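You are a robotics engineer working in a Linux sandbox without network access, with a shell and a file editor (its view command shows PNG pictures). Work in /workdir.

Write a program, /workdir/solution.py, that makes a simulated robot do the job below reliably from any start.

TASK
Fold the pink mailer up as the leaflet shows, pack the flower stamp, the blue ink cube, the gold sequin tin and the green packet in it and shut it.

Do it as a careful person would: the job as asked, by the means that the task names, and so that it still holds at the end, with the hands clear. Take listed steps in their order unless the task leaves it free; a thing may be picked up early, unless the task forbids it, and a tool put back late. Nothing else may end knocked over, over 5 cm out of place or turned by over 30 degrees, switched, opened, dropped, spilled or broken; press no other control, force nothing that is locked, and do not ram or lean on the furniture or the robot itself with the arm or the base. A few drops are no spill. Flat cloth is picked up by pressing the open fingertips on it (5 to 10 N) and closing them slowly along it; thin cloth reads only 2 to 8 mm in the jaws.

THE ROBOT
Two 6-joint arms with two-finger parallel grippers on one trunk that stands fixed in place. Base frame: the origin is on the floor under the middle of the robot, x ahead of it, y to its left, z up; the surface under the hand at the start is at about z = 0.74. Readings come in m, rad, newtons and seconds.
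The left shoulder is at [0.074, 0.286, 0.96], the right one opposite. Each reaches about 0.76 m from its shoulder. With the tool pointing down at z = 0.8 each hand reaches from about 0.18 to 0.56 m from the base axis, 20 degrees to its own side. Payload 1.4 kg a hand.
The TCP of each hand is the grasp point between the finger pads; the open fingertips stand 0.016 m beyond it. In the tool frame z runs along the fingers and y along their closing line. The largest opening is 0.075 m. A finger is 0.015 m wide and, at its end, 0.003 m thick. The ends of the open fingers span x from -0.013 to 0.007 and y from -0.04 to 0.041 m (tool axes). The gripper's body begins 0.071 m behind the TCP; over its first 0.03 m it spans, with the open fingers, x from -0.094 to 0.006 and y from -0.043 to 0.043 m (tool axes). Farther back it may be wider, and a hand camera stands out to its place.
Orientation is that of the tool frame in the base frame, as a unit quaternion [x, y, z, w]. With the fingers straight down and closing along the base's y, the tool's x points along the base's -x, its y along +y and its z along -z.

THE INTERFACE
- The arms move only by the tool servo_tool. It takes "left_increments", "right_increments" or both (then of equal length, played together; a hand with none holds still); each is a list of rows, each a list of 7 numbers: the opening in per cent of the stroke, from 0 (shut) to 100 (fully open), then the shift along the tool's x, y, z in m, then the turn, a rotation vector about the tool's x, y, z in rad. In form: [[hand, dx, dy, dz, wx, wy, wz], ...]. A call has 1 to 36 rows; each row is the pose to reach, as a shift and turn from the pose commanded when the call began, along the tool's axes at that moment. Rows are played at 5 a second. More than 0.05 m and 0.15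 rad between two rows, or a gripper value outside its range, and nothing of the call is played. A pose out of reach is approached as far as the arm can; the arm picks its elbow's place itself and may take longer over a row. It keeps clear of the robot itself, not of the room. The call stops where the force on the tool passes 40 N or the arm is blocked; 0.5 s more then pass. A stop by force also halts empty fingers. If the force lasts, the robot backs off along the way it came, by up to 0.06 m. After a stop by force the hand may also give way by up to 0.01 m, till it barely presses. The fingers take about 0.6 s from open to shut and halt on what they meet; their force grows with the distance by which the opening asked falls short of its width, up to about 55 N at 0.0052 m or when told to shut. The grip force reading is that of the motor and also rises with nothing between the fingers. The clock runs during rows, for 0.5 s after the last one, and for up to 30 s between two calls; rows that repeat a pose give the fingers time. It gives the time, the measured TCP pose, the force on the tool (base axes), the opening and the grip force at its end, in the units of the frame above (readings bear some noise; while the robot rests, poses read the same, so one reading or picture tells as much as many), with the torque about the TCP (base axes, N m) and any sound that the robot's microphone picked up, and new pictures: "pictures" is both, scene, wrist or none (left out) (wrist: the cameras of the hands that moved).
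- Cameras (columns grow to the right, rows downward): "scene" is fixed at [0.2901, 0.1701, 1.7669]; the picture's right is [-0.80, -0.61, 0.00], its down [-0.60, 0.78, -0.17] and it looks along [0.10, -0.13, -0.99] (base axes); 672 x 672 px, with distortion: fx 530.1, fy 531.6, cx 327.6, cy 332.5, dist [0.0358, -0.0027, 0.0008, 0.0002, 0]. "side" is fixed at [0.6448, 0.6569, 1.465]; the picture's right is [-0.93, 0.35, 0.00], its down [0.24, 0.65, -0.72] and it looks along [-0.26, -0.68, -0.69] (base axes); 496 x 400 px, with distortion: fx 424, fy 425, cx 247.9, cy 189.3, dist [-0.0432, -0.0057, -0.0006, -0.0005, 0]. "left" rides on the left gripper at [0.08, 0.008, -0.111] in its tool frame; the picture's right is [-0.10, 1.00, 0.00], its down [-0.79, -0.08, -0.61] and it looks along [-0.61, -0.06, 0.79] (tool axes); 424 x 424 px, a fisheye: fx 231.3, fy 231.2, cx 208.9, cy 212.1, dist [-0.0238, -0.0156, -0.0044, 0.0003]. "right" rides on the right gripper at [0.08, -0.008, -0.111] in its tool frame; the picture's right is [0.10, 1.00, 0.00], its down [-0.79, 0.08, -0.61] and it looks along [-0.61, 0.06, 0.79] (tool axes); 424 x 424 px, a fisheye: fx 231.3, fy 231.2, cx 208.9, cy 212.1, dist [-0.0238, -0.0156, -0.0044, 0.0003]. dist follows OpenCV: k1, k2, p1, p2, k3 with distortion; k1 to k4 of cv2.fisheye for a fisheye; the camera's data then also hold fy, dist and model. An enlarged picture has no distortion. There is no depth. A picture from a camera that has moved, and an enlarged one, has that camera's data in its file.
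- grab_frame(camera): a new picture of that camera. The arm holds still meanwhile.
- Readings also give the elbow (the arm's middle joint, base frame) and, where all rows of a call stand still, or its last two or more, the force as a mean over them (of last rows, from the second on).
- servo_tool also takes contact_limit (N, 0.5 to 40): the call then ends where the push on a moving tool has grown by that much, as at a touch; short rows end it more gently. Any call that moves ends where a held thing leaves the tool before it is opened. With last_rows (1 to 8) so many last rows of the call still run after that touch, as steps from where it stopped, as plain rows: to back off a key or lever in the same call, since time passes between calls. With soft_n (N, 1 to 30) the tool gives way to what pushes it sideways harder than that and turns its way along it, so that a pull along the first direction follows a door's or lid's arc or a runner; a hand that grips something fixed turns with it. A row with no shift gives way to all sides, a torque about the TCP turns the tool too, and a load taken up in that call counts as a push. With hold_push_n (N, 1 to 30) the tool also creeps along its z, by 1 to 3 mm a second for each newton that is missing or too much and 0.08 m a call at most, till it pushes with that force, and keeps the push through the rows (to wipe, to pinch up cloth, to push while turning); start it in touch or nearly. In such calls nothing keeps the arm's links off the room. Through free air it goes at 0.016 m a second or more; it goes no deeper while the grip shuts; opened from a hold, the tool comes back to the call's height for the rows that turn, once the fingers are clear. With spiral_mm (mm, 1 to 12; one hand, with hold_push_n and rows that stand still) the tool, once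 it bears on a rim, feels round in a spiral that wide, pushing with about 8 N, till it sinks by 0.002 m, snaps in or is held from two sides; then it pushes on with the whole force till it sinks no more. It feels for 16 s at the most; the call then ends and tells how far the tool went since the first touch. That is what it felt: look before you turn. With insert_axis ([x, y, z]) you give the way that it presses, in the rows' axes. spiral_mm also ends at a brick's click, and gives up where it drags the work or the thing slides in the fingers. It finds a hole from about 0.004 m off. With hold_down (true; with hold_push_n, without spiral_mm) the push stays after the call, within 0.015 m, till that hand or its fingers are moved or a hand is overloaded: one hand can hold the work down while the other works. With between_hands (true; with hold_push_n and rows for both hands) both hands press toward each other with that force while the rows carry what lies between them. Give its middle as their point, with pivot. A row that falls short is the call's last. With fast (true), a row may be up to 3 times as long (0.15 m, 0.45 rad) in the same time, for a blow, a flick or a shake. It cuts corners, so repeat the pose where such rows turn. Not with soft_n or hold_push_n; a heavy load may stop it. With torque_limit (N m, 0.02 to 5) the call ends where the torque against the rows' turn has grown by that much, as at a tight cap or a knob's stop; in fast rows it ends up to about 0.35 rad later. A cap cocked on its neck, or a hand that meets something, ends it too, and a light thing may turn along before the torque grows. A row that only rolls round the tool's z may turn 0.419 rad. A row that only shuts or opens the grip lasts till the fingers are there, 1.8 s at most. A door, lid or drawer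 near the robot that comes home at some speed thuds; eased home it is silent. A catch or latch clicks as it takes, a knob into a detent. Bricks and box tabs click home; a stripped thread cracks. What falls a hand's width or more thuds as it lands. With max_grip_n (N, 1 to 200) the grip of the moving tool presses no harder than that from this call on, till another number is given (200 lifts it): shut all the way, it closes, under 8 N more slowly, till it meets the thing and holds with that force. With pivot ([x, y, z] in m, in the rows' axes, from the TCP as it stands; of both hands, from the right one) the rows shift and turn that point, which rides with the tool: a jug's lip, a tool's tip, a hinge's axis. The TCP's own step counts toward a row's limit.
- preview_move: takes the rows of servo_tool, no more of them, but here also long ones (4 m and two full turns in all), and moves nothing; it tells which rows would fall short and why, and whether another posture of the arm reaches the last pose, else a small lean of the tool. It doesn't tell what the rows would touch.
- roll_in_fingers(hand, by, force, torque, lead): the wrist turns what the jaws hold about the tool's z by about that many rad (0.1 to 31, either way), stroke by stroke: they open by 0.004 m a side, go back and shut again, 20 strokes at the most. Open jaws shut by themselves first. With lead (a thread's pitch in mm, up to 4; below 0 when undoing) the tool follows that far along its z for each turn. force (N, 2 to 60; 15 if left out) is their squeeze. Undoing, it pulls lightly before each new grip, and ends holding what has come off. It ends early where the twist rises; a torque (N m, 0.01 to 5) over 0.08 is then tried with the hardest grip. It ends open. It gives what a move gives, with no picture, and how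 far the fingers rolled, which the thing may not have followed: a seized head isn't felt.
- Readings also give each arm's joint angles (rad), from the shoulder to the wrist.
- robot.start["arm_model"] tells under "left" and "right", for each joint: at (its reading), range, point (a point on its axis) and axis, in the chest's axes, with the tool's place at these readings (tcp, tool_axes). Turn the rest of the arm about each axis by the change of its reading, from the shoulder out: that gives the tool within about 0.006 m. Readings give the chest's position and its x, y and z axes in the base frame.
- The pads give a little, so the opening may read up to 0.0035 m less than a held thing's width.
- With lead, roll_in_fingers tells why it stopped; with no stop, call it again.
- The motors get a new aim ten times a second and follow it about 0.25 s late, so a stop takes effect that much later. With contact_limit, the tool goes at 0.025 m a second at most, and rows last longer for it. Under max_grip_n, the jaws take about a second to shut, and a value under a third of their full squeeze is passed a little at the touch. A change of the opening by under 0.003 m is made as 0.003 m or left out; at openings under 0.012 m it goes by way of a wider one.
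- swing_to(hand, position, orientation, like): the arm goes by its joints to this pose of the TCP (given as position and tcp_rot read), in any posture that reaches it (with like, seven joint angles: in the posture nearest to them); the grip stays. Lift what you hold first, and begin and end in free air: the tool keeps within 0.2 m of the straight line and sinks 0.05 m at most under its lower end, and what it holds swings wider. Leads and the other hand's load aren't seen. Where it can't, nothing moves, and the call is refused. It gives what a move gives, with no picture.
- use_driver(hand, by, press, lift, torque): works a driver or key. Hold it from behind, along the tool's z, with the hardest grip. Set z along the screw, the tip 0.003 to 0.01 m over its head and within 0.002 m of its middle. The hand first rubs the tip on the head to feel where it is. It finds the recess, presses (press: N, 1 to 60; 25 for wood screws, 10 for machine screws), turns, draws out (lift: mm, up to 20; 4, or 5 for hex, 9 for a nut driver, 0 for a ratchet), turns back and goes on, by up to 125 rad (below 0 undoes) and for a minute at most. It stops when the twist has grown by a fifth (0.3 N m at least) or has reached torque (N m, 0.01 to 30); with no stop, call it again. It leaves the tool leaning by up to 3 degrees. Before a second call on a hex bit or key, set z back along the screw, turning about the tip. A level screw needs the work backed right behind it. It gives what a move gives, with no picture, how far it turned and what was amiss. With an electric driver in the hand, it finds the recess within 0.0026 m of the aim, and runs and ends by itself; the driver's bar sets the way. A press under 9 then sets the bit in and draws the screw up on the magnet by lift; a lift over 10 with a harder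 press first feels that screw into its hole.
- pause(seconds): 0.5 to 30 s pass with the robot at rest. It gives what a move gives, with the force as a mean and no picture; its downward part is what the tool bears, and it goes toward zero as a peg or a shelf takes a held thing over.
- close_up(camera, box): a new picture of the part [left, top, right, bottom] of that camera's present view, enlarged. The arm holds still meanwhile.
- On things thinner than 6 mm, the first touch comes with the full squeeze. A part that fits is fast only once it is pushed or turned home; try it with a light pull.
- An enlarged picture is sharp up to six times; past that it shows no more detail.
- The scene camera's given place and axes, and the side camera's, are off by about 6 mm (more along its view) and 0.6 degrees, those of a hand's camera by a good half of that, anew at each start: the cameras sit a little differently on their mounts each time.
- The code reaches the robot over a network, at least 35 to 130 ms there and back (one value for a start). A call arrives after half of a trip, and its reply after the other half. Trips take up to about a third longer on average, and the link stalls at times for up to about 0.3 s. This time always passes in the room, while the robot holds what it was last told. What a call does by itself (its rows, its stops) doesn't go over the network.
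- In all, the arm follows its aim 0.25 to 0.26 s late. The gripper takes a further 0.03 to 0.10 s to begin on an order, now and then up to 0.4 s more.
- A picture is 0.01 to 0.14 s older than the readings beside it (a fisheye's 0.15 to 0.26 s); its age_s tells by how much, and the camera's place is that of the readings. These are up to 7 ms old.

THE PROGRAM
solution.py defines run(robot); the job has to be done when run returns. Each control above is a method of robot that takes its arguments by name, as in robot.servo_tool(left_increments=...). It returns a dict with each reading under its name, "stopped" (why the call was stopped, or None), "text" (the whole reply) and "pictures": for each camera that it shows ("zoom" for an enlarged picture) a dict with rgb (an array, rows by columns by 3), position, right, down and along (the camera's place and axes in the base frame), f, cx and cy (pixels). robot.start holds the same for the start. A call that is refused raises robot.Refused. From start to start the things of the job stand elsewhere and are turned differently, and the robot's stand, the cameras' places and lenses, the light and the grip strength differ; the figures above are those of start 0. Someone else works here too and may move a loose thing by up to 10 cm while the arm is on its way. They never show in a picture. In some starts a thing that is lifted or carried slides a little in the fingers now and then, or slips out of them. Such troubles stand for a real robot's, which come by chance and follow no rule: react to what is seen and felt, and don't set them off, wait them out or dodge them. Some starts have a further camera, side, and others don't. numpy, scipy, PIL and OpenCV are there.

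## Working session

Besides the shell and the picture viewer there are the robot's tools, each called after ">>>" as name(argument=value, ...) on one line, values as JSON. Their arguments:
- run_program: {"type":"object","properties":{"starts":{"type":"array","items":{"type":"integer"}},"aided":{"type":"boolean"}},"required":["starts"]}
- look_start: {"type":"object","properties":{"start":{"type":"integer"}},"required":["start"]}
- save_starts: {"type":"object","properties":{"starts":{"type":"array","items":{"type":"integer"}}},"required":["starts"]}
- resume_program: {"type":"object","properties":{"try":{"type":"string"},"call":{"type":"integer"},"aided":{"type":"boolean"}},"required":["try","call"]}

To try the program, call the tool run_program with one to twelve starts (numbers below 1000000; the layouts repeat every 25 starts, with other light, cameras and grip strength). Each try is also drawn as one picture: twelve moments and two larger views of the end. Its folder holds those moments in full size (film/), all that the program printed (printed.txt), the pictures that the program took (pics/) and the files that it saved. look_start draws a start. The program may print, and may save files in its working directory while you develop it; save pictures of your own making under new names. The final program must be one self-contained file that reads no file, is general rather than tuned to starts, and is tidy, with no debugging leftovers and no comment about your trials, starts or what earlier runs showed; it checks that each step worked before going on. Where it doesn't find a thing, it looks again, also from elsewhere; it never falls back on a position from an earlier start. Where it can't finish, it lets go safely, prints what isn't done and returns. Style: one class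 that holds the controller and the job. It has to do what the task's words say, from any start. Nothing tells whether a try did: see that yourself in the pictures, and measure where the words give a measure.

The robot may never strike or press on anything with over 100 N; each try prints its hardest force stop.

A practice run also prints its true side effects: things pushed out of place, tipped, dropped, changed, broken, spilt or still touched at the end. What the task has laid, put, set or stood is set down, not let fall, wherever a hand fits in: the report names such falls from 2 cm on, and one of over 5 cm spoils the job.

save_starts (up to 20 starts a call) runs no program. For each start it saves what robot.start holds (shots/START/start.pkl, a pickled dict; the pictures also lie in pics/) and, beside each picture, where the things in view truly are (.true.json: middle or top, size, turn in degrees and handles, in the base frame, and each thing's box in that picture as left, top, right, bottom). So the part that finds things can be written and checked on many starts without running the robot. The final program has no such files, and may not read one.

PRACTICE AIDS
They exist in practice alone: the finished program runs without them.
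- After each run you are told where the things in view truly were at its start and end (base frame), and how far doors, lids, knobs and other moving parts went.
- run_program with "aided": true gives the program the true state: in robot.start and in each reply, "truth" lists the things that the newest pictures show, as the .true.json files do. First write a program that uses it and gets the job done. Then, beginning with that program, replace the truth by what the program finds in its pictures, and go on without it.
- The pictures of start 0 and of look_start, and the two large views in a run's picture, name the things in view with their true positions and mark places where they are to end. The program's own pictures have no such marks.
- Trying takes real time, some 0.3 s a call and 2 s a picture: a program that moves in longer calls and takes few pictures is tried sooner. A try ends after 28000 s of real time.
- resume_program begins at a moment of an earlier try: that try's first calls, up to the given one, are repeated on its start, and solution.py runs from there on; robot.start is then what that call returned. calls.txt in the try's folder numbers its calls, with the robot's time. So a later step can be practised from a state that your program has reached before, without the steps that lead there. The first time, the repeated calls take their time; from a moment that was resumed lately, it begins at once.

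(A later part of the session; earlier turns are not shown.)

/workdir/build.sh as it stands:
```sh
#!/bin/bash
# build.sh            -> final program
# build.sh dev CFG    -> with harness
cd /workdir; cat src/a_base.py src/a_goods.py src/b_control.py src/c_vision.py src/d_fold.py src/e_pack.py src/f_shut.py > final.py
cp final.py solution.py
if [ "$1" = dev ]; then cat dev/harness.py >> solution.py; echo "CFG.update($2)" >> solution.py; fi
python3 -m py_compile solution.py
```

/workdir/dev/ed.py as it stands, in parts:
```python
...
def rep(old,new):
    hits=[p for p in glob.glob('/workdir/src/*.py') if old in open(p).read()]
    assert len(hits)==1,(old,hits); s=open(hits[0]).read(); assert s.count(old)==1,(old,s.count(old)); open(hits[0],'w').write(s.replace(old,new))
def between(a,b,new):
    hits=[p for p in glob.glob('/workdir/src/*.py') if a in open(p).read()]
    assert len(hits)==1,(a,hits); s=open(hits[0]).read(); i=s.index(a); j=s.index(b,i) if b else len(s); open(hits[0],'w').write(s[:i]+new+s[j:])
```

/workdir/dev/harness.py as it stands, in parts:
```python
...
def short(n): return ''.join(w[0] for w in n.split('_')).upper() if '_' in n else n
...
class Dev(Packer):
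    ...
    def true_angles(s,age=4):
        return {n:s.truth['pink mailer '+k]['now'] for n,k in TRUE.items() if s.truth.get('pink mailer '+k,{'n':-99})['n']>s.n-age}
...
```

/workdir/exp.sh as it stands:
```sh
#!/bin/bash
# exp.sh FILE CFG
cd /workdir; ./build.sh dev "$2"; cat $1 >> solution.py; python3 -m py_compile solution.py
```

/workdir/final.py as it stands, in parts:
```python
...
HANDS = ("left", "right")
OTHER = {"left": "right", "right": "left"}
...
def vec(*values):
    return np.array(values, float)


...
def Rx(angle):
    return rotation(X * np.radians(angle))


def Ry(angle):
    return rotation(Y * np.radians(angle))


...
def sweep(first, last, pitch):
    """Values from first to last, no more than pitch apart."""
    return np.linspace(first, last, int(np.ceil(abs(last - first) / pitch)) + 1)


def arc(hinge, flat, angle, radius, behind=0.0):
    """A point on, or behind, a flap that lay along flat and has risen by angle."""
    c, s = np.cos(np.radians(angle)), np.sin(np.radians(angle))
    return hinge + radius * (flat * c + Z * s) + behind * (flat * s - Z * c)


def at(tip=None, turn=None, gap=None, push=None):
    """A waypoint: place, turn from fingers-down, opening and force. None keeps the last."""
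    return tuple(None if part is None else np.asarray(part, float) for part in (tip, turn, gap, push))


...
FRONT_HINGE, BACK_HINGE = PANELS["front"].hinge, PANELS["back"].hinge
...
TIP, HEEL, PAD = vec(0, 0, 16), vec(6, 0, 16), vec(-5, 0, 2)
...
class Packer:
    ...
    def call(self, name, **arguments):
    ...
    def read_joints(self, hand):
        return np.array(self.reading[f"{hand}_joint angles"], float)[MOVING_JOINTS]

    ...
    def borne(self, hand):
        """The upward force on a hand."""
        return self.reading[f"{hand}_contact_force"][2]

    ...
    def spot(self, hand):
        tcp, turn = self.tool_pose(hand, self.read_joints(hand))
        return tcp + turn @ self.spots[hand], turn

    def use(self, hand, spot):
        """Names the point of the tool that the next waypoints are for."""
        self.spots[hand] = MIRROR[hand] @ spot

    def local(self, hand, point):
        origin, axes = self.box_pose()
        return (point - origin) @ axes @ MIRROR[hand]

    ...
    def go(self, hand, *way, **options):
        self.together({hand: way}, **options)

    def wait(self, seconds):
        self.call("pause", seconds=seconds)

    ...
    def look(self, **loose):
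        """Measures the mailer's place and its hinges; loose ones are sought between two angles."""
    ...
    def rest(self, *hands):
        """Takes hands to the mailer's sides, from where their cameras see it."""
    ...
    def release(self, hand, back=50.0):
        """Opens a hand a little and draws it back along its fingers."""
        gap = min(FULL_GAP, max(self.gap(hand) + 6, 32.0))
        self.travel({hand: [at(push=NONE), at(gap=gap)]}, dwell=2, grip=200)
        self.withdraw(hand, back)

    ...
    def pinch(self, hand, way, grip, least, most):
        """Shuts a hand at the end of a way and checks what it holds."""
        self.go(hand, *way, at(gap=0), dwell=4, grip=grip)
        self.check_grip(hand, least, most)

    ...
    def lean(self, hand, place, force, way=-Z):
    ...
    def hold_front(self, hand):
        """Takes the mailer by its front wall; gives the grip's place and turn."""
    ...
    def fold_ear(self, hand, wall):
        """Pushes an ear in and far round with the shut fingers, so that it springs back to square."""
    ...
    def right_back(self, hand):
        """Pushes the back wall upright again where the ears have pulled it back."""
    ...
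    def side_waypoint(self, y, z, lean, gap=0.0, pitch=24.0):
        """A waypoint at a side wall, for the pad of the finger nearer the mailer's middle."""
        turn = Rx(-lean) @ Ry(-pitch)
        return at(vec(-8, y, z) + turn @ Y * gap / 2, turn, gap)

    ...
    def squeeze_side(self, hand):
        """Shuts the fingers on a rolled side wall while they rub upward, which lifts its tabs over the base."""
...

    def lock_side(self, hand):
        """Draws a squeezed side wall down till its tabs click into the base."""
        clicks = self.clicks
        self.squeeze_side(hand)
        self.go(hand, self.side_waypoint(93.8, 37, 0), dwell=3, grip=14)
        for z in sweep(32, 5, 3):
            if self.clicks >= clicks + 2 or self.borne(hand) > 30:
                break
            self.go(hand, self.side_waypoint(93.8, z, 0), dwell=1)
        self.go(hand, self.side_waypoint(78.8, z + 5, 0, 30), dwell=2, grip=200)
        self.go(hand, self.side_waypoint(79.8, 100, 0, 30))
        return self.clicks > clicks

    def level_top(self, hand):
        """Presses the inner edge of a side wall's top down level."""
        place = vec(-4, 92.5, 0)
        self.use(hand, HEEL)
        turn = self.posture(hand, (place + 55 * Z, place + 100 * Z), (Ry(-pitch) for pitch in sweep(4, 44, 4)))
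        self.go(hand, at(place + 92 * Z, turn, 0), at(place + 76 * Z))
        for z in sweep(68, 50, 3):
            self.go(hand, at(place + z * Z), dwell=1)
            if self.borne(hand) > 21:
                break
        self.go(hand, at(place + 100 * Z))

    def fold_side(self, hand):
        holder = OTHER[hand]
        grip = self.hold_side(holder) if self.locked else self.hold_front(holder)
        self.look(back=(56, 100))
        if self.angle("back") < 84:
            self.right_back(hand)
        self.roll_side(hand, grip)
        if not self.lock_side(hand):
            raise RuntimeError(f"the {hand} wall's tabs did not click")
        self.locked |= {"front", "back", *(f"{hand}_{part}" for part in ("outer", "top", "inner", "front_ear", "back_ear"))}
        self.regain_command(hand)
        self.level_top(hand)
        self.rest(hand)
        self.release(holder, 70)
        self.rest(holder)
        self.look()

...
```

>>> resume_program(try="102_start9", call=162, aided=true)

```text
start 9: the program ran to its end; ended at 401 s after 66 calls; force stops 0; side effects: swap box front is still touched; swap box right dust is still touched; picture: runs/105_start9/film.png
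truly, at the start (base frame, m): pink mailer middle [0.374, 0.173, 0.741], turned -92.0 degrees; flower stamp middle [0.409, -0.306, 0.757], turned -50.0 degrees; pink mailer inside top [0.378, 0.173, 0.743], turned -92.0 degrees; blue ink cube middle [0.469, -0.265, 0.757], turned -64.0 degrees; gold sequin tin middle [0.531, -0.223, 0.757], turned -56.0 degrees; green packet middle [0.591, -0.183, 0.757], turned -52.0 degrees; pink mailer right front ear middle [0.279, 0.054, 0.741], turned to -0.0 degrees (shut 90.0, open 0.0); pink mailer front wall middle [0.282, 0.176, 0.741], turned to 0.0 degrees (shut 90.0, open 0.0); pink mailer right outer wall middle [0.37, 0.043, 0.741], turned to 0.0 degrees (shut 90.0, open 0.0); pink mailer right wall top middle [0.369, 0.008, 0.741], turned to 0.0 degrees (shut 90.0, open 0.0); pink mailer right inner wall middle [0.368, -0.026, 0.741], turned to 0.0 degrees (shut 90.0, open 0.0); pink mailer right back ear middle [0.462, 0.048, 0.741], turned to 0.0 degrees (shut 90.0, open 0.0); pink mailer left front ear middle [0.286, 0.298, 0.741], turned to -0.0 degrees (shut 90.0, open 0.0); pink mailer back wall middle [0.468, 0.17, 0.741], turned to -0.0 degrees (shut 90.0, open 0.0); pink mailer left outer wall middle [0.378, 0.303, 0.741], turned to 0.0 degrees (shut 90.0, open 0.0); swap goods board middle [0.5, -0.244, 0.744], turned -56.0 degrees
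truly, at the end (base frame, m): pink mailer middle [0.405, 0.129, 0.741], turned -86.0 degrees; flower stamp middle [0.409, -0.306, 0.757], turned -50.0 degrees; pink mailer inside top [0.409, 0.129, 0.743], turned -86.0 degrees; blue ink cube middle [0.469, -0.265, 0.757], turned -64.0 degrees; gold sequin tin middle [0.531, -0.223, 0.757], turned -56.0 degrees; green packet middle [0.591, -0.183, 0.757], turned -52.0 degrees; pink mailer left front ear middle [0.366, 0.221, 0.771], turned to 92.0 degrees (shut 90.0, open 0.0); pink mailer right back ear middle [0.45, 0.035, 0.775], turned to 86.1 degrees (shut 90.0, open 0.0); pink mailer front wall middle [0.345, 0.125, 0.773], turned to 91.9 degrees (shut 90.0, open 0.0); pink mailer right lid wing middle [0.516, 0.026, 0.855], turned to 0.7 degrees (shut 90.0, open 0.0); pink mailer left outer wall middle [0.397, 0.259, 0.742], turned to 0.0 degrees (shut 90.0, open 0.0); pink mailer left back ear middle [0.437, 0.226, 0.775], turned to 90.9 degrees (shut 90.0, open 0.0); pink mailer back wall middle [0.471, 0.134, 0.773], turned to 82.1 degrees (shut 90.0, open 0.0); pink mailer right outer wall middle [0.414, -0.001, 0.742], turned to 0.0 degrees (shut 90.0, open 0.0); pink mailer lid middle [0.508, 0.136, 0.854], turned to -25.1 degrees (shut 90.0, open 0.0); pink mailer left wall top middle [0.394, 0.294, 0.742], turned to 0.1 degrees (shut 90.0, open 0.0)
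truly, parts that move: pink mailer right front ear turns from 90 (shut) to 0 (open) degrees: -0 at the start, -0 to 89.6 on the way, 89.5 at the end; pink mailer front wall turns from 90 (shut) to 0 (open) degrees: 0 at the start, 0 to 92.2 on the way, 91.9 at the end; pink mailer right outer wall turns from 90 (shut) to 0 (open) degrees: 0 at the start, 0 to 0.1 on the way, 0 at the end; pink mailer right wall top turns from 90 (shut) to 0 (open) degrees: 0 at the start, -0.1 to 0 on the way, -0.1 at the end; pink mailer right inner wall turns from 90 (shut) to 0 (open) degrees: 0 at the start, 0 to 0.1 on the way, 0.1 at the end; pink mailer right back ear turns from 90 (shut) to 0 (open) degrees: 0 at the start, 0 to 86.3 on the way, 86.1 at the end; pink mailer left front ear turns from 90 (shut) to 0 (open) degrees: -0 at the start, -0 to 92.1 on the way, 92 at the end; pink mailer back wall turns from 90 (shut) to 0 (open) degrees: -0 at the start, -0 to 92.2 on the way, 82.1 at the end
resumed 102_start9 7
pushed w=0 far=96 f=2 300.6 {'back': 92.2, 'lid': None, 'right_back_ear': 86.3, 'left_back_ear': 91.1}
  let go 301.7 {'back': 80.3, 'lid': -25.9, 'right_back_ear': 86.2, 'left_back_ear': 91.0}
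  8 s later 310.3 {'back': 80.2, 'lid': -25.8, 'right_back_ear': 86.2, 'left_back_ear': 91.0}
pushed w=5 far=96 f=2 317.8 {'back': 92.2, 'lid': None, 'right_back_ear': 86.2, 'left_back_ear': 91.0}
  let go 319.0 {'back': 81.3, 'lid': -25.7, 'right_back_ear': 86.2, 'left_back_ear': 91.0}
  8 s later 327.6 {'back': 81.6, 'lid': -25.7, 'right_back_ear': 86.2, 'left_back_ear': 91.0}
pushed w=12 far=96 f=2 342.1 {'back': 92.2, 'lid': None, 'right_back_ear': 86.2, 'left_back_ear': 91.0}
  let go 343.2 {'back': 81.9, 'lid': -25.5, 'right_back_ear': 86.2, 'left_back_ear': 91.0}
  8 s later 351.9 {'back': 81.8, 'lid': -25.5, 'right_back_ear': 86.2, 'left_back_ear': 91.0}
pushed w=0 far=104 f=4 354.0 {'back': 92.2, 'lid': None, 'right_back_ear': 86.2, 'left_back_ear': 91.0}
  let go 355.1 {'back': 83.6, 'lid': -25.3, 'right_back_ear': 86.2, 'left_back_ear': 91.0}
  8 s later 363.8 {'back': 83.6, 'lid': -25.3, 'right_back_ear': 86.2, 'left_back_ear': 91.0}
pushed w=6 far=104 f=4 372.5 {'back': 92.2, 'lid': None, 'right_back_ear': 86.2, 'left_back_ear': 91.0}
  let go 373.6 {'back': 80.4, 'lid': -25.2, 'right_back_ear': 86.2, 'left_back_ear': 91.0}
  8 s later 382.2 {'back': 80.4, 'lid': -25.2, 'right_back_ear': 86.1, 'left_back_ear': 90.9}
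pushed w=6 far=110 f=7 391.3 {'back': 92.2, 'lid': None, 'right_back_ear': 86.1, 'left_back_ear': 90.9}
  let go 392.4 {'back': 82.2, 'lid': -25.1, 'right_back_ear': 86.1, 'left_back_ear': 90.9}
  8 s later 401.0 {'back': 82.1, 'lid': -25.1, 'right_back_ear': 86.1, 'left_back_ear': 90.9}
```

```bash
cd /workdir && cat > dev/e61.py <<'E'
class Exp(Dev):
    def tb(s,tag):
        s.call('grab_frame',camera='scene'); s.call('grab_frame',camera='left'); t=s.true_angles(3); print(tag,s.reading['t'],{k:t.get(k) for k in('back','lid')},s.local('right',s.spot('right')[0]))
    def run(s):
        hand='right'
        s.hold_front('left'); s.look(back=(56,100))
        def behind(angle, out=0.0, force=0.0):
            return at(arc(BACK_HINGE + (78 + out) * Y, X, angle, np.interp(angle, (40, 90), (52, 38)), 3), Rx(-62) @ Ry(-12), 0, -force * X)
        s.use(hand, HEEL); s.go(hand, behind(45, 100)); s.go(hand, behind(45), step=15)
        for w,far,f,st in((0,96,2,1),(0,96,2,0.5),(0,100,3,1),(8,100,3,1)):
            s.go(hand, *(behind(a, force=f) for a in sweep(55, far, 11)), step=10, dwell=1)
            if w: s.wait(w)
            s.go(hand, behind(92,force=1),behind(84), step=st); s.tb(f' half w={w} far={far} f={f} st={st}')
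            s.go(hand, behind(72), step=st); s.go(hand, behind(55)); s.tb('  let go')
def run(robot): Exp(robot).run()
E
./exp.sh dev/e61.py "resume=[('102_start7',7),('102_start9',7)],retry=False,loud=False"; ls dev/model.py; grep -n -i "crease\|spring" dev/*.py | grep "#" | head
```

```text
dev/model.py
```

>>> resume_program(try="102_start9", call=162, aided=true)

```text
start 9: the program ran to its end; ended at 344 s after 41 calls; force stops 0; side effects: swap box front is still touched; swap box right dust is still touched; picture: runs/106_start9/film.png
truly, at the start (base frame, m): pink mailer middle [0.374, 0.173, 0.741], turned -92.0 degrees; flower stamp middle [0.409, -0.306, 0.757], turned -50.0 degrees; pink mailer inside top [0.378, 0.173, 0.743], turned -92.0 degrees; blue ink cube middle [0.469, -0.265, 0.757], turned -64.0 degrees; gold sequin tin middle [0.531, -0.223, 0.757], turned -56.0 degrees; green packet middle [0.591, -0.183, 0.757], turned -52.0 degrees; pink mailer right front ear middle [0.279, 0.054, 0.741], turned to -0.0 degrees (shut 90.0, open 0.0); pink mailer front wall middle [0.282, 0.176, 0.741], turned to 0.0 degrees (shut 90.0, open 0.0); pink mailer right outer wall middle [0.37, 0.043, 0.741], turned to 0.0 degrees (shut 90.0, open 0.0); pink mailer right wall top middle [0.369, 0.008, 0.741], turned to 0.0 degrees (shut 90.0, open 0.0); pink mailer right inner wall middle [0.368, -0.026, 0.741], turned to 0.0 degrees (shut 90.0, open 0.0); pink mailer right back ear middle [0.462, 0.048, 0.741], turned to 0.0 degrees (shut 90.0, open 0.0); pink mailer left front ear middle [0.286, 0.298, 0.741], turned to -0.0 degrees (shut 90.0, open 0.0); pink mailer back wall middle [0.468, 0.17, 0.741], turned to -0.0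 degrees (shut 90.0, open 0.0); pink mailer left outer wall middle [0.378, 0.303, 0.741], turned to 0.0 degrees (shut 90.0, open 0.0); swap goods board middle [0.5, -0.244, 0.744], turned -56.0 degrees
truly, at the end (base frame, m): pink mailer middle [0.409, 0.129, 0.742], turned -86.0 degrees; flower stamp middle [0.409, -0.306, 0.757], turned -50.0 degrees; pink mailer inside top [0.413, 0.129, 0.744], turned -86.0 degrees; blue ink cube middle [0.469, -0.265, 0.757], turned -64.0 degrees; gold sequin tin middle [0.531, -0.223, 0.757], turned -56.0 degrees; green packet middle [0.591, -0.183, 0.757], turned -52.0 degrees; pink mailer left front ear middle [0.368, 0.22, 0.771], turned to 92.1 degrees (shut 90.0, open 0.0); pink mailer right back ear middle [0.455, 0.035, 0.777], turned to 86.2 degrees (shut 90.0, open 0.0); pink mailer front wall middle [0.348, 0.125, 0.773], turned to 91.7 degrees (shut 90.0, open 0.0); pink mailer right lid wing middle [0.522, 0.027, 0.856], turned to 0.9 degrees (shut 90.0, open 0.0); pink mailer left outer wall middle [0.399, 0.259, 0.742], turned to 0.1 degrees (shut 90.0, open 0.0); pink mailer back wall middle [0.476, 0.134, 0.774], turned to 79.4 degrees (shut 90.0, open 0.0); pink mailer left back ear middle [0.441, 0.226, 0.777], turned to 91.0 degrees (shut 90.0, open 0.0); pink mailer right outer wall middle [0.418, -0.001, 0.742], turned to 0.1 degrees (shut 90.0, open 0.0); pink mailer right wall top middle [0.421, -0.035, 0.742], turned to -0.1 degrees (shut 90.0, open 0.0); pink mailer lid middle [0.514, 0.137, 0.855], turned to -23.0 degrees (shut 90.0, open 0.0)
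truly, parts that move: pink mailer right front ear turns from 90 (shut) to 0 (open) degrees: -0 at the start, -0 to 89.6 on the way, 89.5 at the end; pink mailer front wall turns from 90 (shut) to 0 (open) degrees: 0 at the start, 0 to 92.2 on the way, 91.7 at the end; pink mailer right outer wall turns from 90 (shut) to 0 (open) degrees: 0 at the start, 0 to 0.1 on the way, 0.1 at the end; pink mailer right wall top turns from 90 (shut) to 0 (open) degrees: 0 at the start, -0.1 to 0 on the way, -0.1 at the end; pink mailer right inner wall turns from 90 (shut) to 0 (open) degrees: 0 at the start, 0 to 0.1 on the way, 0.1 at the end; pink mailer right back ear turns from 90 (shut) to 0 (open) degrees: 0 at the start, 0 to 86.3 on the way, 86.2 at the end; pink mailer left front ear turns from 90 (shut) to 0 (open) degrees: -0 at the start, -0 to 92.1 on the way, 92.1 at the end; pink mailer back wall turns from 90 (shut) to 0 (open) degrees: -0 at the start, -0 to 92.2 on the way, 79.4 at the end
resumed 102_start9 7
 half w=0 far=96 f=2 st=1 303.1 {'back': 90.1, 'lid': None} [67.9 79.  38.9]
  let go 306.6 {'back': 79.8, 'lid': -22.7} [89.8 78.9 37.4]
 half w=0 far=96 f=2 st=0.5 312.6 {'back': 89.8, 'lid': None} [69.  78.8 39.5]
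  let go 317.9 {'back': 79.1, 'lid': -22.7} [90.6 78.4 37.8]
 half w=0 far=100 f=3 st=1 323.0 {'back': 90.0, 'lid': None} [67.2 78.1 39.5]
  let go 326.4 {'back': 79.3, 'lid': -22.9} [92.1 79.3 37.3]
 half w=8 far=100 f=3 st=1 340.1 {'back': 88.7, 'lid': None} [69.3 78.5 39.1]
  let go 343.5 {'back': 79.4, 'lid': -23.0} [90.5 78.8 37.5]
```

```bash
cd /workdir && cat > dev/e61.py <<'E'
class Exp(Dev):
    def tb(s,tag):
        s.call('grab_frame',camera='scene'); s.call('grab_frame',camera='left'); s.call('grab_frame',camera='right'); t=s.true_angles(4); print(tag,s.reading['t'],{short(k):t.get(k) for k in('back','lid','left_back_ear','right_back_ear')})
    def wait(s,t):
        s.tb('   bent'); Dev.wait(s,t-1)
    def run(s):
        for hand in HANDS:
            holder=OTHER[hand]
            s.hold_front(holder); s.look(back=(56,100)); s.tb('start '+hand)
            for wall in('front','back'): s.fold_ear(hand,wall)
            s.rest(hand); s.tb('ears in')
            s.right_back(hand); s.rest(hand); s.tb('righted')
            s.release(holder,70); s.rest(holder); s.look(back=(56,100))
def run(robot): Exp(robot).run()
E
./exp.sh dev/e61.py "resume=[('102_start9',5)],retry=False,loud=False"
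```

```text
(no output)
```

>>> resume_program(try="102_start9", call=120, aided=true)

```text
start 9: the program ran to its end; ended at 307 s after 82 calls; force stops 0; side effects: none; picture: runs/107_start9/film.png
truly, at the start (base frame, m): pink mailer middle [0.374, 0.173, 0.741], turned -92.0 degrees; flower stamp middle [0.409, -0.306, 0.757], turned -50.0 degrees; pink mailer inside top [0.378, 0.173, 0.743], turned -92.0 degrees; blue ink cube middle [0.469, -0.265, 0.757], turned -64.0 degrees; gold sequin tin middle [0.531, -0.223, 0.757], turned -56.0 degrees; green packet middle [0.591, -0.183, 0.757], turned -52.0 degrees; pink mailer right front ear middle [0.279, 0.054, 0.741], turned to -0.0 degrees (shut 90.0, open 0.0); pink mailer front wall middle [0.282, 0.176, 0.741], turned to 0.0 degrees (shut 90.0, open 0.0); pink mailer right outer wall middle [0.37, 0.043, 0.741], turned to 0.0 degrees (shut 90.0, open 0.0); pink mailer right wall top middle [0.369, 0.008, 0.741], turned to 0.0 degrees (shut 90.0, open 0.0); pink mailer right inner wall middle [0.368, -0.026, 0.741], turned to 0.0 degrees (shut 90.0, open 0.0); pink mailer right back ear middle [0.462, 0.048, 0.741], turned to 0.0 degrees (shut 90.0, open 0.0); pink mailer left front ear middle [0.286, 0.298, 0.741], turned to -0.0 degrees (shut 90.0, open 0.0); pink mailer back wall middle [0.468, 0.17, 0.741], turned to -0.0 degrees (shut 90.0, open 0.0); pink mailer left outer wall middle [0.378, 0.303, 0.741], turned to 0.0 degrees (shut 90.0, open 0.0); swap goods board middle [0.5, -0.244, 0.744], turned -56.0 degrees
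truly, at the end (base frame, m): pink mailer middle [0.412, 0.127, 0.741], turned -88.0 degrees; flower stamp middle [0.409, -0.306, 0.757], turned -50.0 degrees; pink mailer inside top [0.416, 0.127, 0.743], turned -88.0 degrees; blue ink cube middle [0.469, -0.265, 0.757], turned -64.0 degrees; gold sequin tin middle [0.531, -0.223, 0.757], turned -56.0 degrees; green packet middle [0.591, -0.183, 0.757], turned -52.0 degrees; pink mailer right lid wing middle [0.512, 0.02, 0.858], turned to 0.3 degrees (shut 90.0, open 0.0); pink mailer left inner wall middle [0.403, 0.326, 0.742], turned to -0.0 degrees (shut 90.0, open 0.0); pink mailer right inner wall middle [0.42, -0.072, 0.742], turned to 0.1 degrees (shut 90.0, open 0.0); pink mailer left wall top middle [0.405, 0.292, 0.742], turned to 0.1 degrees (shut 90.0, open 0.0); pink mailer left lid wing middle [0.502, 0.241, 0.859], turned to 3.0 degrees (shut 90.0, open 0.0); pink mailer right wall top middle [0.419, -0.038, 0.742], turned to -0.1 degrees (shut 90.0, open 0.0); pink mailer left front ear middle [0.374, 0.22, 0.772], turned to 91.1 degrees (shut 90.0, open 0.0); pink mailer right back ear middle [0.453, 0.031, 0.774], turned to 84.3 degrees (shut 90.0, open 0.0); pink mailer left outer wall middle [0.406, 0.257, 0.742], turned to 0.0 degrees (shut 90.0, open 0.0); pink mailer right front ear middle [0.382, 0.03, 0.772], turned to 88.3 degrees (shut 90.0, open 0.0)
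truly, parts that move: pink mailer right front ear turns from 90 (shut) to 0 (open) degrees: -0 at the start, -62.9 to 152.3 on the way, 88.3 at the end; pink mailer front wall turns from 90 (shut) to 0 (open) degrees: 0 at the start, 0 to 156.2 on the way, 90.1 at the end; pink mailer right outer wall turns from 90 (shut) to 0 (open) degrees: 0 at the start, -14.2 to 0.9 on the way, 0.1 at the end; pink mailer right wall top turns from 90 (shut) to 0 (open) degrees: 0 at the start, -0.3 to 4 on the way, -0.1 at the end; pink mailer right inner wall turns from 90 (shut) to 0 (open) degrees: 0 at the start, 0 to 6.5 on the way, 0.1 at the end; pink mailer right back ear turns from 90 (shut) to 0 (open) degrees: 0 at the start, -66.1 to 145.6 on the way, 84.3 at the end; pink mailer left front ear turns from 90 (shut) to 0 (open) degrees: -0 at the start, -62.9 to 157.2 on the way, 91.1 at the end; pink mailer back wall turns from 90 (shut) to 0 (open) degrees: -0 at the start, -0.1 to 92.2 on the way, 85.1 at the end
resumed 102_start9 5
start left 194.0 {'back': 88.5, 'lid': None, 'LBE': None, 'RBE': -32.0}
   bent 201.1 {'back': 88.1, 'lid': None, 'LBE': -32.0, 'RBE': None}
   bent 218.1 {'back': 79.7, 'lid': -21.9, 'LBE': 154.9, 'RBE': None}
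ears in 229.3 {'back': 79.9, 'lid': None, 'LBE': None, 'RBE': -32.0}
righted 241.9 {'back': 85.6, 'lid': None, 'LBE': None, 'RBE': -31.9}
start right 254.0 {'back': 84.9, 'lid': None, 'LBE': 89.8, 'RBE': None}
   bent 261.1 {'back': 84.8, 'lid': None, 'LBE': 89.8, 'RBE': -31.9}
   bent 278.1 {'back': 68.8, 'lid': None, 'LBE': 89.8, 'RBE': 145.5}
ears in 289.5 {'back': 69.5, 'lid': None, 'LBE': 89.8, 'RBE': 84.4}
righted 302.1 {'back': 85.1, 'lid': None, 'LBE': 89.8, 'RBE': None}
```

```bash
cd /workdir && cat dev/ed.py && cp -r src src_102 && cat > /tmp/ed1.py <<'E'
exec(open('/workdir/dev/ed.py').read())
between('    def lock_side(self, hand):','    def level_top(self, hand):','''    def draw_down(self, hand, clicks):
        """Draws a squeezed side wall down till both its tabs have clicked into the base."""
        start = self.local(hand, self.spot(hand)[0])[2]
        self.go(hand, self.side_waypoint(93.8, start, 0), dwell=3, grip=14)
        for z in sweep(start - 3, start - 24, 3):
            if self.clicks >= clicks + 2 or self.borne(hand) > 28:
                break
            self.go(hand, self.side_waypoint(93.8, z, 0), dwell=1)
        self.go(hand, self.side_waypoint(93.8, self.local(hand, self.spot(hand)[0])[2], 0), dwell=1)

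    def press_back_ear(self, hand):
        """Rights the back wall by its free ear: while it leans, its other ear holds the side wall's top up."""
        place = vec(24, 94.8, 32)
        self.release(hand, 70)
        self.go(hand, at(place + 70 * Z, Ry(-40), 36), at(place))
        self.pinch(hand, [at(gap=14)], 40, 0.8, 6)
        self.lean(hand, place - 3 * X, 16)

    def lock_side(self, hand):
        """Gets a rolled side wall's tabs into the base; the fingers stay round it till they are in."""
        clicks = self.clicks
        for number in range(3):
            self.squeeze_side(hand)
            self.draw_down(hand, clicks)
            if self.clicks == clicks and number == 0 and not self.locked:
                self.press_back_ear(OTHER[hand])
                self.draw_down(hand, clicks)
            self.go(hand, self.side_waypoint(78.8, 20, 0, 30), dwell=2, grip=200)
            if self.clicks > clicks:
                self.go(hand, self.side_waypoint(79.8, 100, 0, 30))
                return
        raise RuntimeError(f"the {hand} wall's tabs did not click")

''')
rep('''        if not self.lock_side(hand):
            raise RuntimeError(f"the {hand} wall's tabs did not click")
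''','''        self.lock_side(hand)
''')
E
python3 /tmp/ed1.py && ./build.sh dev "resume=[('102_start9',7)],stop=8,retry=False,trace=[7],loud=False"
```

```text
import glob
def rep(old,new):
    hits=[p for p in glob.glob('/workdir/src/*.py') if old in open(p).read()]
    assert len(hits)==1,(old,hits); s=open(hits[0]).read(); assert s.count(old)==1,(old,s.count(old)); open(hits[0],'w').write(s.replace(old,new))
def between(a,b,new):
    hits=[p for p in glob.glob('/workdir/src/*.py') if a in open(p).read()]
    assert len(hits)==1,(a,hits); s=open(hits[0]).read(); i=s.index(a); j=s.index(b,i) if b else len(s); open(hits[0],'w').write(s[:i]+new+s[j:])
```

>>> resume_program(try="102_start9", call=162, aided=true)

```text
start 9: the program ran to its end; ended at 351 s after 45 calls; force stops 0; side effects: none; picture: runs/108_start9/film.png
truly, at the start (base frame, m): pink mailer middle [0.374, 0.173, 0.741], turned -92.0 degrees; flower stamp middle [0.409, -0.306, 0.757], turned -50.0 degrees; pink mailer inside top [0.378, 0.173, 0.743], turned -92.0 degrees; blue ink cube middle [0.469, -0.265, 0.757], turned -64.0 degrees; gold sequin tin middle [0.531, -0.223, 0.757], turned -56.0 degrees; green packet middle [0.591, -0.183, 0.757], turned -52.0 degrees; pink mailer right front ear middle [0.279, 0.054, 0.741], turned to -0.0 degrees (shut 90.0, open 0.0); pink mailer front wall middle [0.282, 0.176, 0.741], turned to 0.0 degrees (shut 90.0, open 0.0); pink mailer right outer wall middle [0.37, 0.043, 0.741], turned to 0.0 degrees (shut 90.0, open 0.0); pink mailer right wall top middle [0.369, 0.008, 0.741], turned to 0.0 degrees (shut 90.0, open 0.0); pink mailer right inner wall middle [0.368, -0.026, 0.741], turned to 0.0 degrees (shut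 90.0, open 0.0); pink mailer right back ear middle [0.462, 0.048, 0.741], turned to 0.0 degrees (shut 90.0, open 0.0); pink mailer left front ear middle [0.286, 0.298, 0.741], turned to -0.0 degrees (shut 90.0, open 0.0); pink mailer back wall middle [0.468, 0.17, 0.741], turned to -0.0 degrees (shut 90.0, open 0.0); pink mailer left outer wall middle [0.378, 0.303, 0.741], turned to 0.0 degrees (shut 90.0, open 0.0); swap goods board middle [0.5, -0.244, 0.744], turned -56.0 degrees
truly, at the end (base frame, m): pink mailer middle [0.409, 0.125, 0.741], turned -87.0 degrees; flower stamp middle [0.409, -0.306, 0.757], turned -50.0 degrees; pink mailer inside top [0.413, 0.125, 0.743], turned -87.0 degrees; blue ink cube middle [0.469, -0.265, 0.757], turned -64.0 degrees; gold sequin tin middle [0.531, -0.223, 0.757], turned -56.0 degrees; green packet middle [0.591, -0.183, 0.757], turned -52.0 degrees; pink mailer right lid wing middle [0.506, 0.02, 0.859], turned to -1.0 degrees (shut 90.0, open 0.0); pink mailer right wall top middle [0.414, 0.03, 0.804], turned to 92.9 degrees (shut 90.0, open 0.0); pink mailer left inner wall middle [0.397, 0.324, 0.743], turned to 0.0 degrees (shut 90.0, open 0.0); pink mailer left lid wing middle [0.492, 0.24, 0.86], turned to 1.4 degrees (shut 90.0, open 0.0); pink mailer left wall top middle [0.399, 0.289, 0.742], turned to 0.4 degrees (shut 90.0, open 0.0); pink mailer right outer wall middle [0.414, 0.027, 0.773], turned to 89.6 degrees (shut 90.0, open 0.0); pink mailer right inner wall middle [0.414, 0.034, 0.773], turned to 86.4 degrees (shut 90.0, open 0.0); pink mailer right back ear middle [0.449, 0.032, 0.773], turned to 89.5 degrees (shut 90.0, open 0.0); pink mailer right front ear middle [0.38, 0.028, 0.772],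 turned to 89.5 degrees (shut 90.0, open 0.0); pink mailer left outer wall middle [0.401, 0.255, 0.742], turned to 0.8 degrees (shut 90.0, open 0.0)
truly, parts that move: pink mailer right front ear turns from 90 (shut) to 0 (open) degrees: -0 at the start, -0 to 90 on the way, 89.5 at the end; pink mailer front wall turns from 90 (shut) to 0 (open) degrees: 0 at the start, 0 to 91.2 on the way, 90.3 at the end; pink mailer right outer wall turns from 90 (shut) to 0 (open) degrees: 0 at the start, 0 to 90.4 on the way, 89.6 at the end; pink mailer right wall top turns from 90 (shut) to 0 (open) degrees: 0 at the start, -0.1 to 98.7 on the way, 92.9 at the end; pink mailer right inner wall turns from 90 (shut) to 0 (open) degrees: 0 at the start, 0 to 110.3 on the way, 86.4 at the end; pink mailer right back ear turns from 90 (shut) to 0 (open) degrees: 0 at the start, 0 to 90 on the way, 89.5 at the end; pink mailer left front ear turns from 90 (shut) to 0 (open) degrees: -0 at the start, -0 to 92.1 on the way, 92 at the end; pink mailer back wall turns from 90 (shut) to 0 (open) degrees: -0 at the start, -0 to 92.2 on the way, 87.9 at the end
resumed 102_start9 7
== 7 the right wall @162 t=285.6 real=0
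== 8 the left wall @207 t=350.9 real=204
```

```bash
cd /workdir && cat > dev/tr.sh <<'E'
#!/bin/bash
# tr.sh RUN from to
grep -v "^  File\|^     all" /workdir/runs/$1/log.txt | sed 's/ q=.*//; s/ t=[0-9.]*//; s/ err=[^]]*]//; s/ rot=[0-9.]*//; s/[LR]FE=[0-9]* //g; s/lid=[-0-9]* //' | awk '/^#/{printf "%s", $0; next} /true/{print; next} /heard|Error/{print}' | sed 's/  */ /g' | sed -n "$2,$3p" | cut -c1-200
E
chmod +x dev/tr.sh; dev/tr.sh 108_start9 15 50
```

```text
#180 squeeze_side r tip=[ -9.9 -97.1 35.7] F=[ 0.5 -0.1 -4.6] gap=8.6 true front=91 back=86 LBE=91 RBE=90 RO=90 RT=70 RI=110 [408. 122. 3. 2.]
#181 draw_down r tip=[ -9.9 -98.2 35. ] F=[-0.6 -2.3 -1.2] gap=8.8 true front=91 back=86 LBE=91 RBE=90 RO=90 RT=70 RI=110 [408. 122. 3. 2.]
#182 draw_down r tip=[-10. -97.8 32.5] F=[-0.5 -1.2 -0.1] gap=8.8 true front=91 back=86 LBE=91 RBE=90 RO=90 RT=71 RI=109 [408. 122. 3. 1.]
#183 draw_down r tip=[ -9.2 -96.6 31.2] F=[-0.7 0.1 1. ] gap=8.8 true front=91 back=86 LBE=91 RBE=90 RO=90 RT=71 RI=109 [408. 124. 3. 1.]
#184 draw_down r tip=[ -8. -95.9 29.3] F=[-1.9 -1. 3.8] gap=9.1 true front=91 back=86 LBE=91 RBE=90 RO=90 RT=71 RI=109 [408. 125. 3. 0.]
#185 draw_down r tip=[ -8.9 -96.3 27.3] F=[-1.7 -1.1 10. ] gap=9.1 true front=90 back=86 LBE=91 RBE=90 RO=90 RT=71 RI=109 [408. 125. 3. 0.]
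#186 draw_down r tip=[ -8.7 -96.6 26.6] F=[-4. -3. 12.5] gap=9.1 true front=90 back=86 LBE=91 RBE=90 RO=90 RT=71 RI=109 [408. 125. 3. 0.]
#187 draw_down r tip=[ -8.5 -97.8 25.2] F=[-2.9 -2.1 15.9] gap=9.1 true front=90 back=86 LBE=91 RBE=90 RO=90 RT=75 RI=105 [408. 125. 3. 0.]
 heard 188 click, click
#188 draw_down r tip=[ -7.9 -97.8 24.7] F=[-4.5 -2.3 19. ] gap=9.1 true front=90 back=86 LBE=91 RBE=90 RO=90 RT=80 RI=101 [408. 125. 3. 0.]
#189 draw_down r tip=[ -7.7 -96.3 27.5] F=[-0.5 -1.2 5.4] gap=9.1 true front=90 back=87 LBE=91 RBE=90 RO=90 RT=80 RI=101 [408. 125. 3. 0.]
#190 lock_side r tip=[ -8.2 -95.1 21. ] F=[-0.2 -0.5 0.2] gap=30.2 true front=90 back=88 LBE=91 RBE=90 RO=90 RT=80 RI=100 [408. 125. 3. 0.]
#191 lock_side r tip=[ -7.4 -96.5 99. ] F=[1.6 1.4 0.2] gap=30.2 true front=90 LBE=91 RBE=90 RO=90 RT=80 RI=100 [408. 125. 3. 0.]
#192 level_top r tip=[ -1.5 -93.1 76.1] F=[-1.3 -1.8 -0.4] gap=0.0 true front=90 LBE=91 RBE=90 RO=90 RT=80 RI=100 [408. 125. 3. 0.]
#193 level_top r tip=[ -2.8 -93.1 69.8] F=[1.8 0.6 6.9] gap=0.0 true front=90 LBE=91 RBE=90 RO=90 RT=80 RI=99 [408. 125. 3. 0.]
#194 level_top r tip=[ -2.9 -92.7 69.3] F=[2. 1.6 9.7] gap=0.0 true front=90 LBE=91 RBE=90 RO=90 RT=80 RI=99 [408. 125. 3. 0.]
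#195 level_top r tip=[ -3.7 -92.1 68.3] F=[ 1.6 0.9 11.5] gap=0.0 true front=90 LBE=91 RBE=90 RO=90 RT=84 RI=95 [408. 125. 3. 0.]
#196 level_top r tip=[ -3.4 -91.8 67.6] F=[-0.3 -0.1 13.5] gap=0.0 true front=90 LBE=91 RBE=90 RO=90 RT=89 RI=91 [408. 125. 3. 0.]
#197 level_top r tip=[ -4.5 -91.5 66.3] F=[ 1.1 -0.9 17.9] gap=0.0 true front=90 LBE=91 RBE=90 RO=90 RT=94 RI=86 [408. 125. 3. 0.]
#198 level_top r tip=[ -4.5 -91.7 65.7] F=[-1.9 -2.2 18.1] gap=0.0 true front=90 LBE=91 RBE=90 RO=90 RT=94 RI=86 [408. 125. 3. 0.]
#199 level_top r tip=[ -4.6 -91.7 65. ] F=[-0.1 -1. 23.8] gap=0.0 true front=90 LBE=91 RBE=90 RO=90 RT=94 RI=86 [408. 125. 3. 0.]
#200 level_top r tip=[ -5.5 -92.6 100.1] F=[-0.6 0. -1. ] gap=0.0 true front=90 LBE=91 RBE=90 RO=90 RT=93 RI=86 [408. 125. 3. 0.]
#201 rest r tip=[ -4.9 -199.2 127.4] F=[1.8 1.2 0. ] gap=74.6 true front=90 back=88 LBE=91 RO=90 RT=93 [408. 125. 3. 0.]
#202 release l tip=[-61.2 53.8 32.4] F=[-0.7 -0.6 -0.4] gap=32.2 true front=90 back=88 LBE=91 RO=90 RT=93 [409. 125. 3. 0.]
#203 withdraw l tip=[-63.3 96.6 87.7] F=[-1.2 0.7 -1.3] gap=32.2 true front=90 LBE=91 RO=90 RT=93 [409. 125. 3. 0.]
#204 rest l tip=[-14. 200.2 128.7] F=[-0.7 -1.4 -0.1] gap=74.6 true RBE=90 RO=90 RT=93 RI=86 [409. 125. 3. 0.]
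```

```bash
cd /workdir && cat > dev/e61.py <<'E'
class Exp(Dev):
    def tb(s,tag):
        s.call('grab_frame',camera='scene'); s.call('grab_frame',camera='right'); t=s.true_angles(3); print(tag,s.reading['t'],{short(k):t.get(k) for k in('back','lid','right_wing')},s.local('right',s.spot('right')[0]),np.round(np.degrees(s.read_joints('right'))))
    def run(s):
        hand='right'
        s.hold_front('left'); s.look(back=(56,100))
        def behind(angle, out=0.0, force=0.0):
            return at(arc(BACK_HINGE + (81 + out) * Y, X, angle, np.interp(angle, (40, 90), (54, 39)), 3), Rx(-76) @ Ry(-8), 0, -force * X)
        s.use(hand, HEEL)
        for st in(25,25,1,25):
            s.go(hand, behind(45, 100)); s.go(hand, behind(45), step=15); s.tb('in')
            s.go(hand, *(behind(a, force=2) for a in sweep(55, 96, 11)), step=10, dwell=1); s.tb(' pushed')
            s.go(hand, behind(72), step=st); s.go(hand, behind(65),behind(65,100)); s.tb(f'  let go {st}')
def run(robot): Exp(robot).run()
E
./exp.sh dev/e61.py "resume=[('102_start9',7)],retry=False,loud=False"
```

```text
(no output)
```

>>> resume_program(try="102_start9", call=162, aided=true)

```text
start 9: the program ran to its end; ended at 329 s after 50 calls; force stops 0; side effects: swap box front is still touched; picture: runs/109_start9/film.png
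truly, at the start (base frame, m): pink mailer middle [0.374, 0.173, 0.741], turned -92.0 degrees; flower stamp middle [0.409, -0.306, 0.757], turned -50.0 degrees; pink mailer inside top [0.378, 0.173, 0.743], turned -92.0 degrees; blue ink cube middle [0.469, -0.265, 0.757], turned -64.0 degrees; gold sequin tin middle [0.531, -0.223, 0.757], turned -56.0 degrees; green packet middle [0.591, -0.183, 0.757], turned -52.0 degrees; pink mailer right front ear middle [0.279, 0.054, 0.741], turned to -0.0 degrees (shut 90.0, open 0.0); pink mailer front wall middle [0.282, 0.176, 0.741], turned to 0.0 degrees (shut 90.0, open 0.0); pink mailer right outer wall middle [0.37, 0.043, 0.741], turned to 0.0 degrees (shut 90.0, open 0.0); pink mailer right wall top middle [0.369, 0.008, 0.741], turned to 0.0 degrees (shut 90.0, open 0.0); pink mailer right inner wall middle [0.368, -0.026, 0.741], turned to 0.0 degrees (shut 90.0, open 0.0); pink mailer right back ear middle [0.462, 0.048, 0.741], turned to 0.0 degrees (shut 90.0, open 0.0); pink mailer left front ear middle [0.286, 0.298, 0.741], turned to -0.0 degrees (shut 90.0, open 0.0); pink mailer back wall middle [0.468, 0.17, 0.741], turned to -0.0 degrees (shut 90.0, open 0.0); pink mailer left outer wall middle [0.378, 0.303, 0.741], turned to 0.0 degrees (shut 90.0, open 0.0); swap goods board middle [0.5, -0.244, 0.744], turned -56.0 degrees
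truly, at the end (base frame, m): pink mailer middle [0.409, 0.126, 0.741], turned -88.0 degrees; flower stamp middle [0.409, -0.305, 0.757], turned -50.0 degrees; pink mailer inside top [0.413, 0.126, 0.743], turned -88.0 degrees; blue ink cube middle [0.47, -0.265, 0.757], turned -64.0 degrees; gold sequin tin middle [0.531, -0.224, 0.757], turned -56.0 degrees; green packet middle [0.605, -0.183, 0.757], turned -55.0 degrees; pink mailer left front ear middle [0.372, 0.218, 0.771], turned to 92.1 degrees (shut 90.0, open 0.0); pink mailer front wall middle [0.348, 0.123, 0.773], turned to 90.6 degrees (shut 90.0, open 0.0); pink mailer left outer wall middle [0.404, 0.256, 0.742], turned to 0.0 degrees (shut 90.0, open 0.0); pink mailer left back ear middle [0.439, 0.222, 0.772], turned to 91.0 degrees (shut 90.0, open 0.0); pink mailer right inner wall middle [0.418, -0.073, 0.742], turned to 0.1 degrees (shut 90.0, open 0.0); pink mailer right wall top middle [0.417, -0.039, 0.742], turned to -0.1 degrees (shut 90.0, open 0.0); pink mailer right back ear middle [0.448, 0.031, 0.772], turned to 86.2 degrees (shut 90.0, open 0.0); pink mailer right lid wing middle [0.499, 0.019, 0.861], turned to 0.3 degrees (shut 90.0, open 0.0); pink mailer right outer wall middle [0.415, -0.004, 0.742], turned to 0.1 degrees (shut 90.0, open 0.0); pink mailer left wall top middle [0.402, 0.291, 0.742], turned to 0.1 degrees (shut 90.0, open 0.0)
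truly, parts that move: pink mailer right front ear turns from 90 (shut) to 0 (open) degrees: -0 at the start, -0 to 89.6 on the way, 89.5 at the end; pink mailer front wall turns from 90 (shut) to 0 (open) degrees: 0 at the start, 0 to 90.8 on the way, 90.6 at the end; pink mailer right outer wall turns from 90 (shut) to 0 (open) degrees: 0 at the start, 0 to 0.1 on the way, 0.1 at the end; pink mailer right wall top turns from 90 (shut) to 0 (open) degrees: 0 at the start, -0.1 to 0 on the way, -0.1 at the end; pink mailer right inner wall turns from 90 (shut) to 0 (open) degrees: 0 at the start, 0 to 0.1 on the way, 0.1 at the end; pink mailer right back ear turns from 90 (shut) to 0 (open) degrees: 0 at the start, 0 to 86.3 on the way, 86.2 at the end; pink mailer left front ear turns from 90 (shut) to 0 (open) degrees: -0 at the start, -0 to 92.1 on the way, 92.1 at the end; pink mailer back wall turns from 90 (shut) to 0 (open) degrees: -0 at the start, -0 to 92.2 on the way, 90.1 at the end
resumed 102_start9 7
in 299.1 {'back': 68.7, 'lid': -22.3, 'RW': 0.3} [101.   81.8  37.3] [ 19.  75.  71. -24.  28.  58.]
 pushed 301.0 {'back': 92.2, 'lid': None, 'RW': 0.3} [60.8 81.7 40.3] [ 21.  68.  87. -36.  29.  61.]
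  let go 25 303.6 {'back': None, 'lid': None, 'RW': 0.3} [ 84.  181.3  41. ] [  9.  68.  82. -12.  20.  41.]
in 306.5 {'back': 90.0, 'lid': None, 'RW': 0.3} [101.1  81.8  36.6] [ 19.  75.  71. -25.  28.  59.]
 pushed 308.4 {'back': 92.2, 'lid': None, 'RW': 0.3} [59.8 81.8 38. ] [ 21.  69.  87. -36.  29.  61.]
  let go 25 310.9 {'back': None, 'lid': None, 'RW': 0.3} [ 84.  181.2  41.5] [  9.  68.  83. -12.  20.  42.]
in 313.9 {'back': 90.0, 'lid': None, 'RW': 0.3} [101.3  82.1  36.9] [ 19.  75.  71. -24.  28.  58.]
 pushed 315.8 {'back': 92.2, 'lid': None, 'RW': 0.3} [58.7 81.2 38.3] [ 21.  68.  87. -34.  29.  60.]
  let go 1 321.8 {'back': None, 'lid': None, 'RW': 0.3} [ 84.6 181.4  40.3] [  9.  68.  82. -12.  20.  42.]
in 324.6 {'back': 90.0, 'lid': None, 'RW': 0.3} [99.7 81.1 36.6] [ 20.  75.  71. -24.  28.  59.]
 pushed 326.5 {'back': 92.2, 'lid': None, 'RW': 0.3} [57.8 81.3 39.7] [ 21.  68.  87. -34.  29.  60.]
  let go 25 329.0 {'back': None, 'lid': None, 'RW': 0.3} [ 84.  181.4  38.6] [  9.  68.  83. -13.  20.  42.]
```

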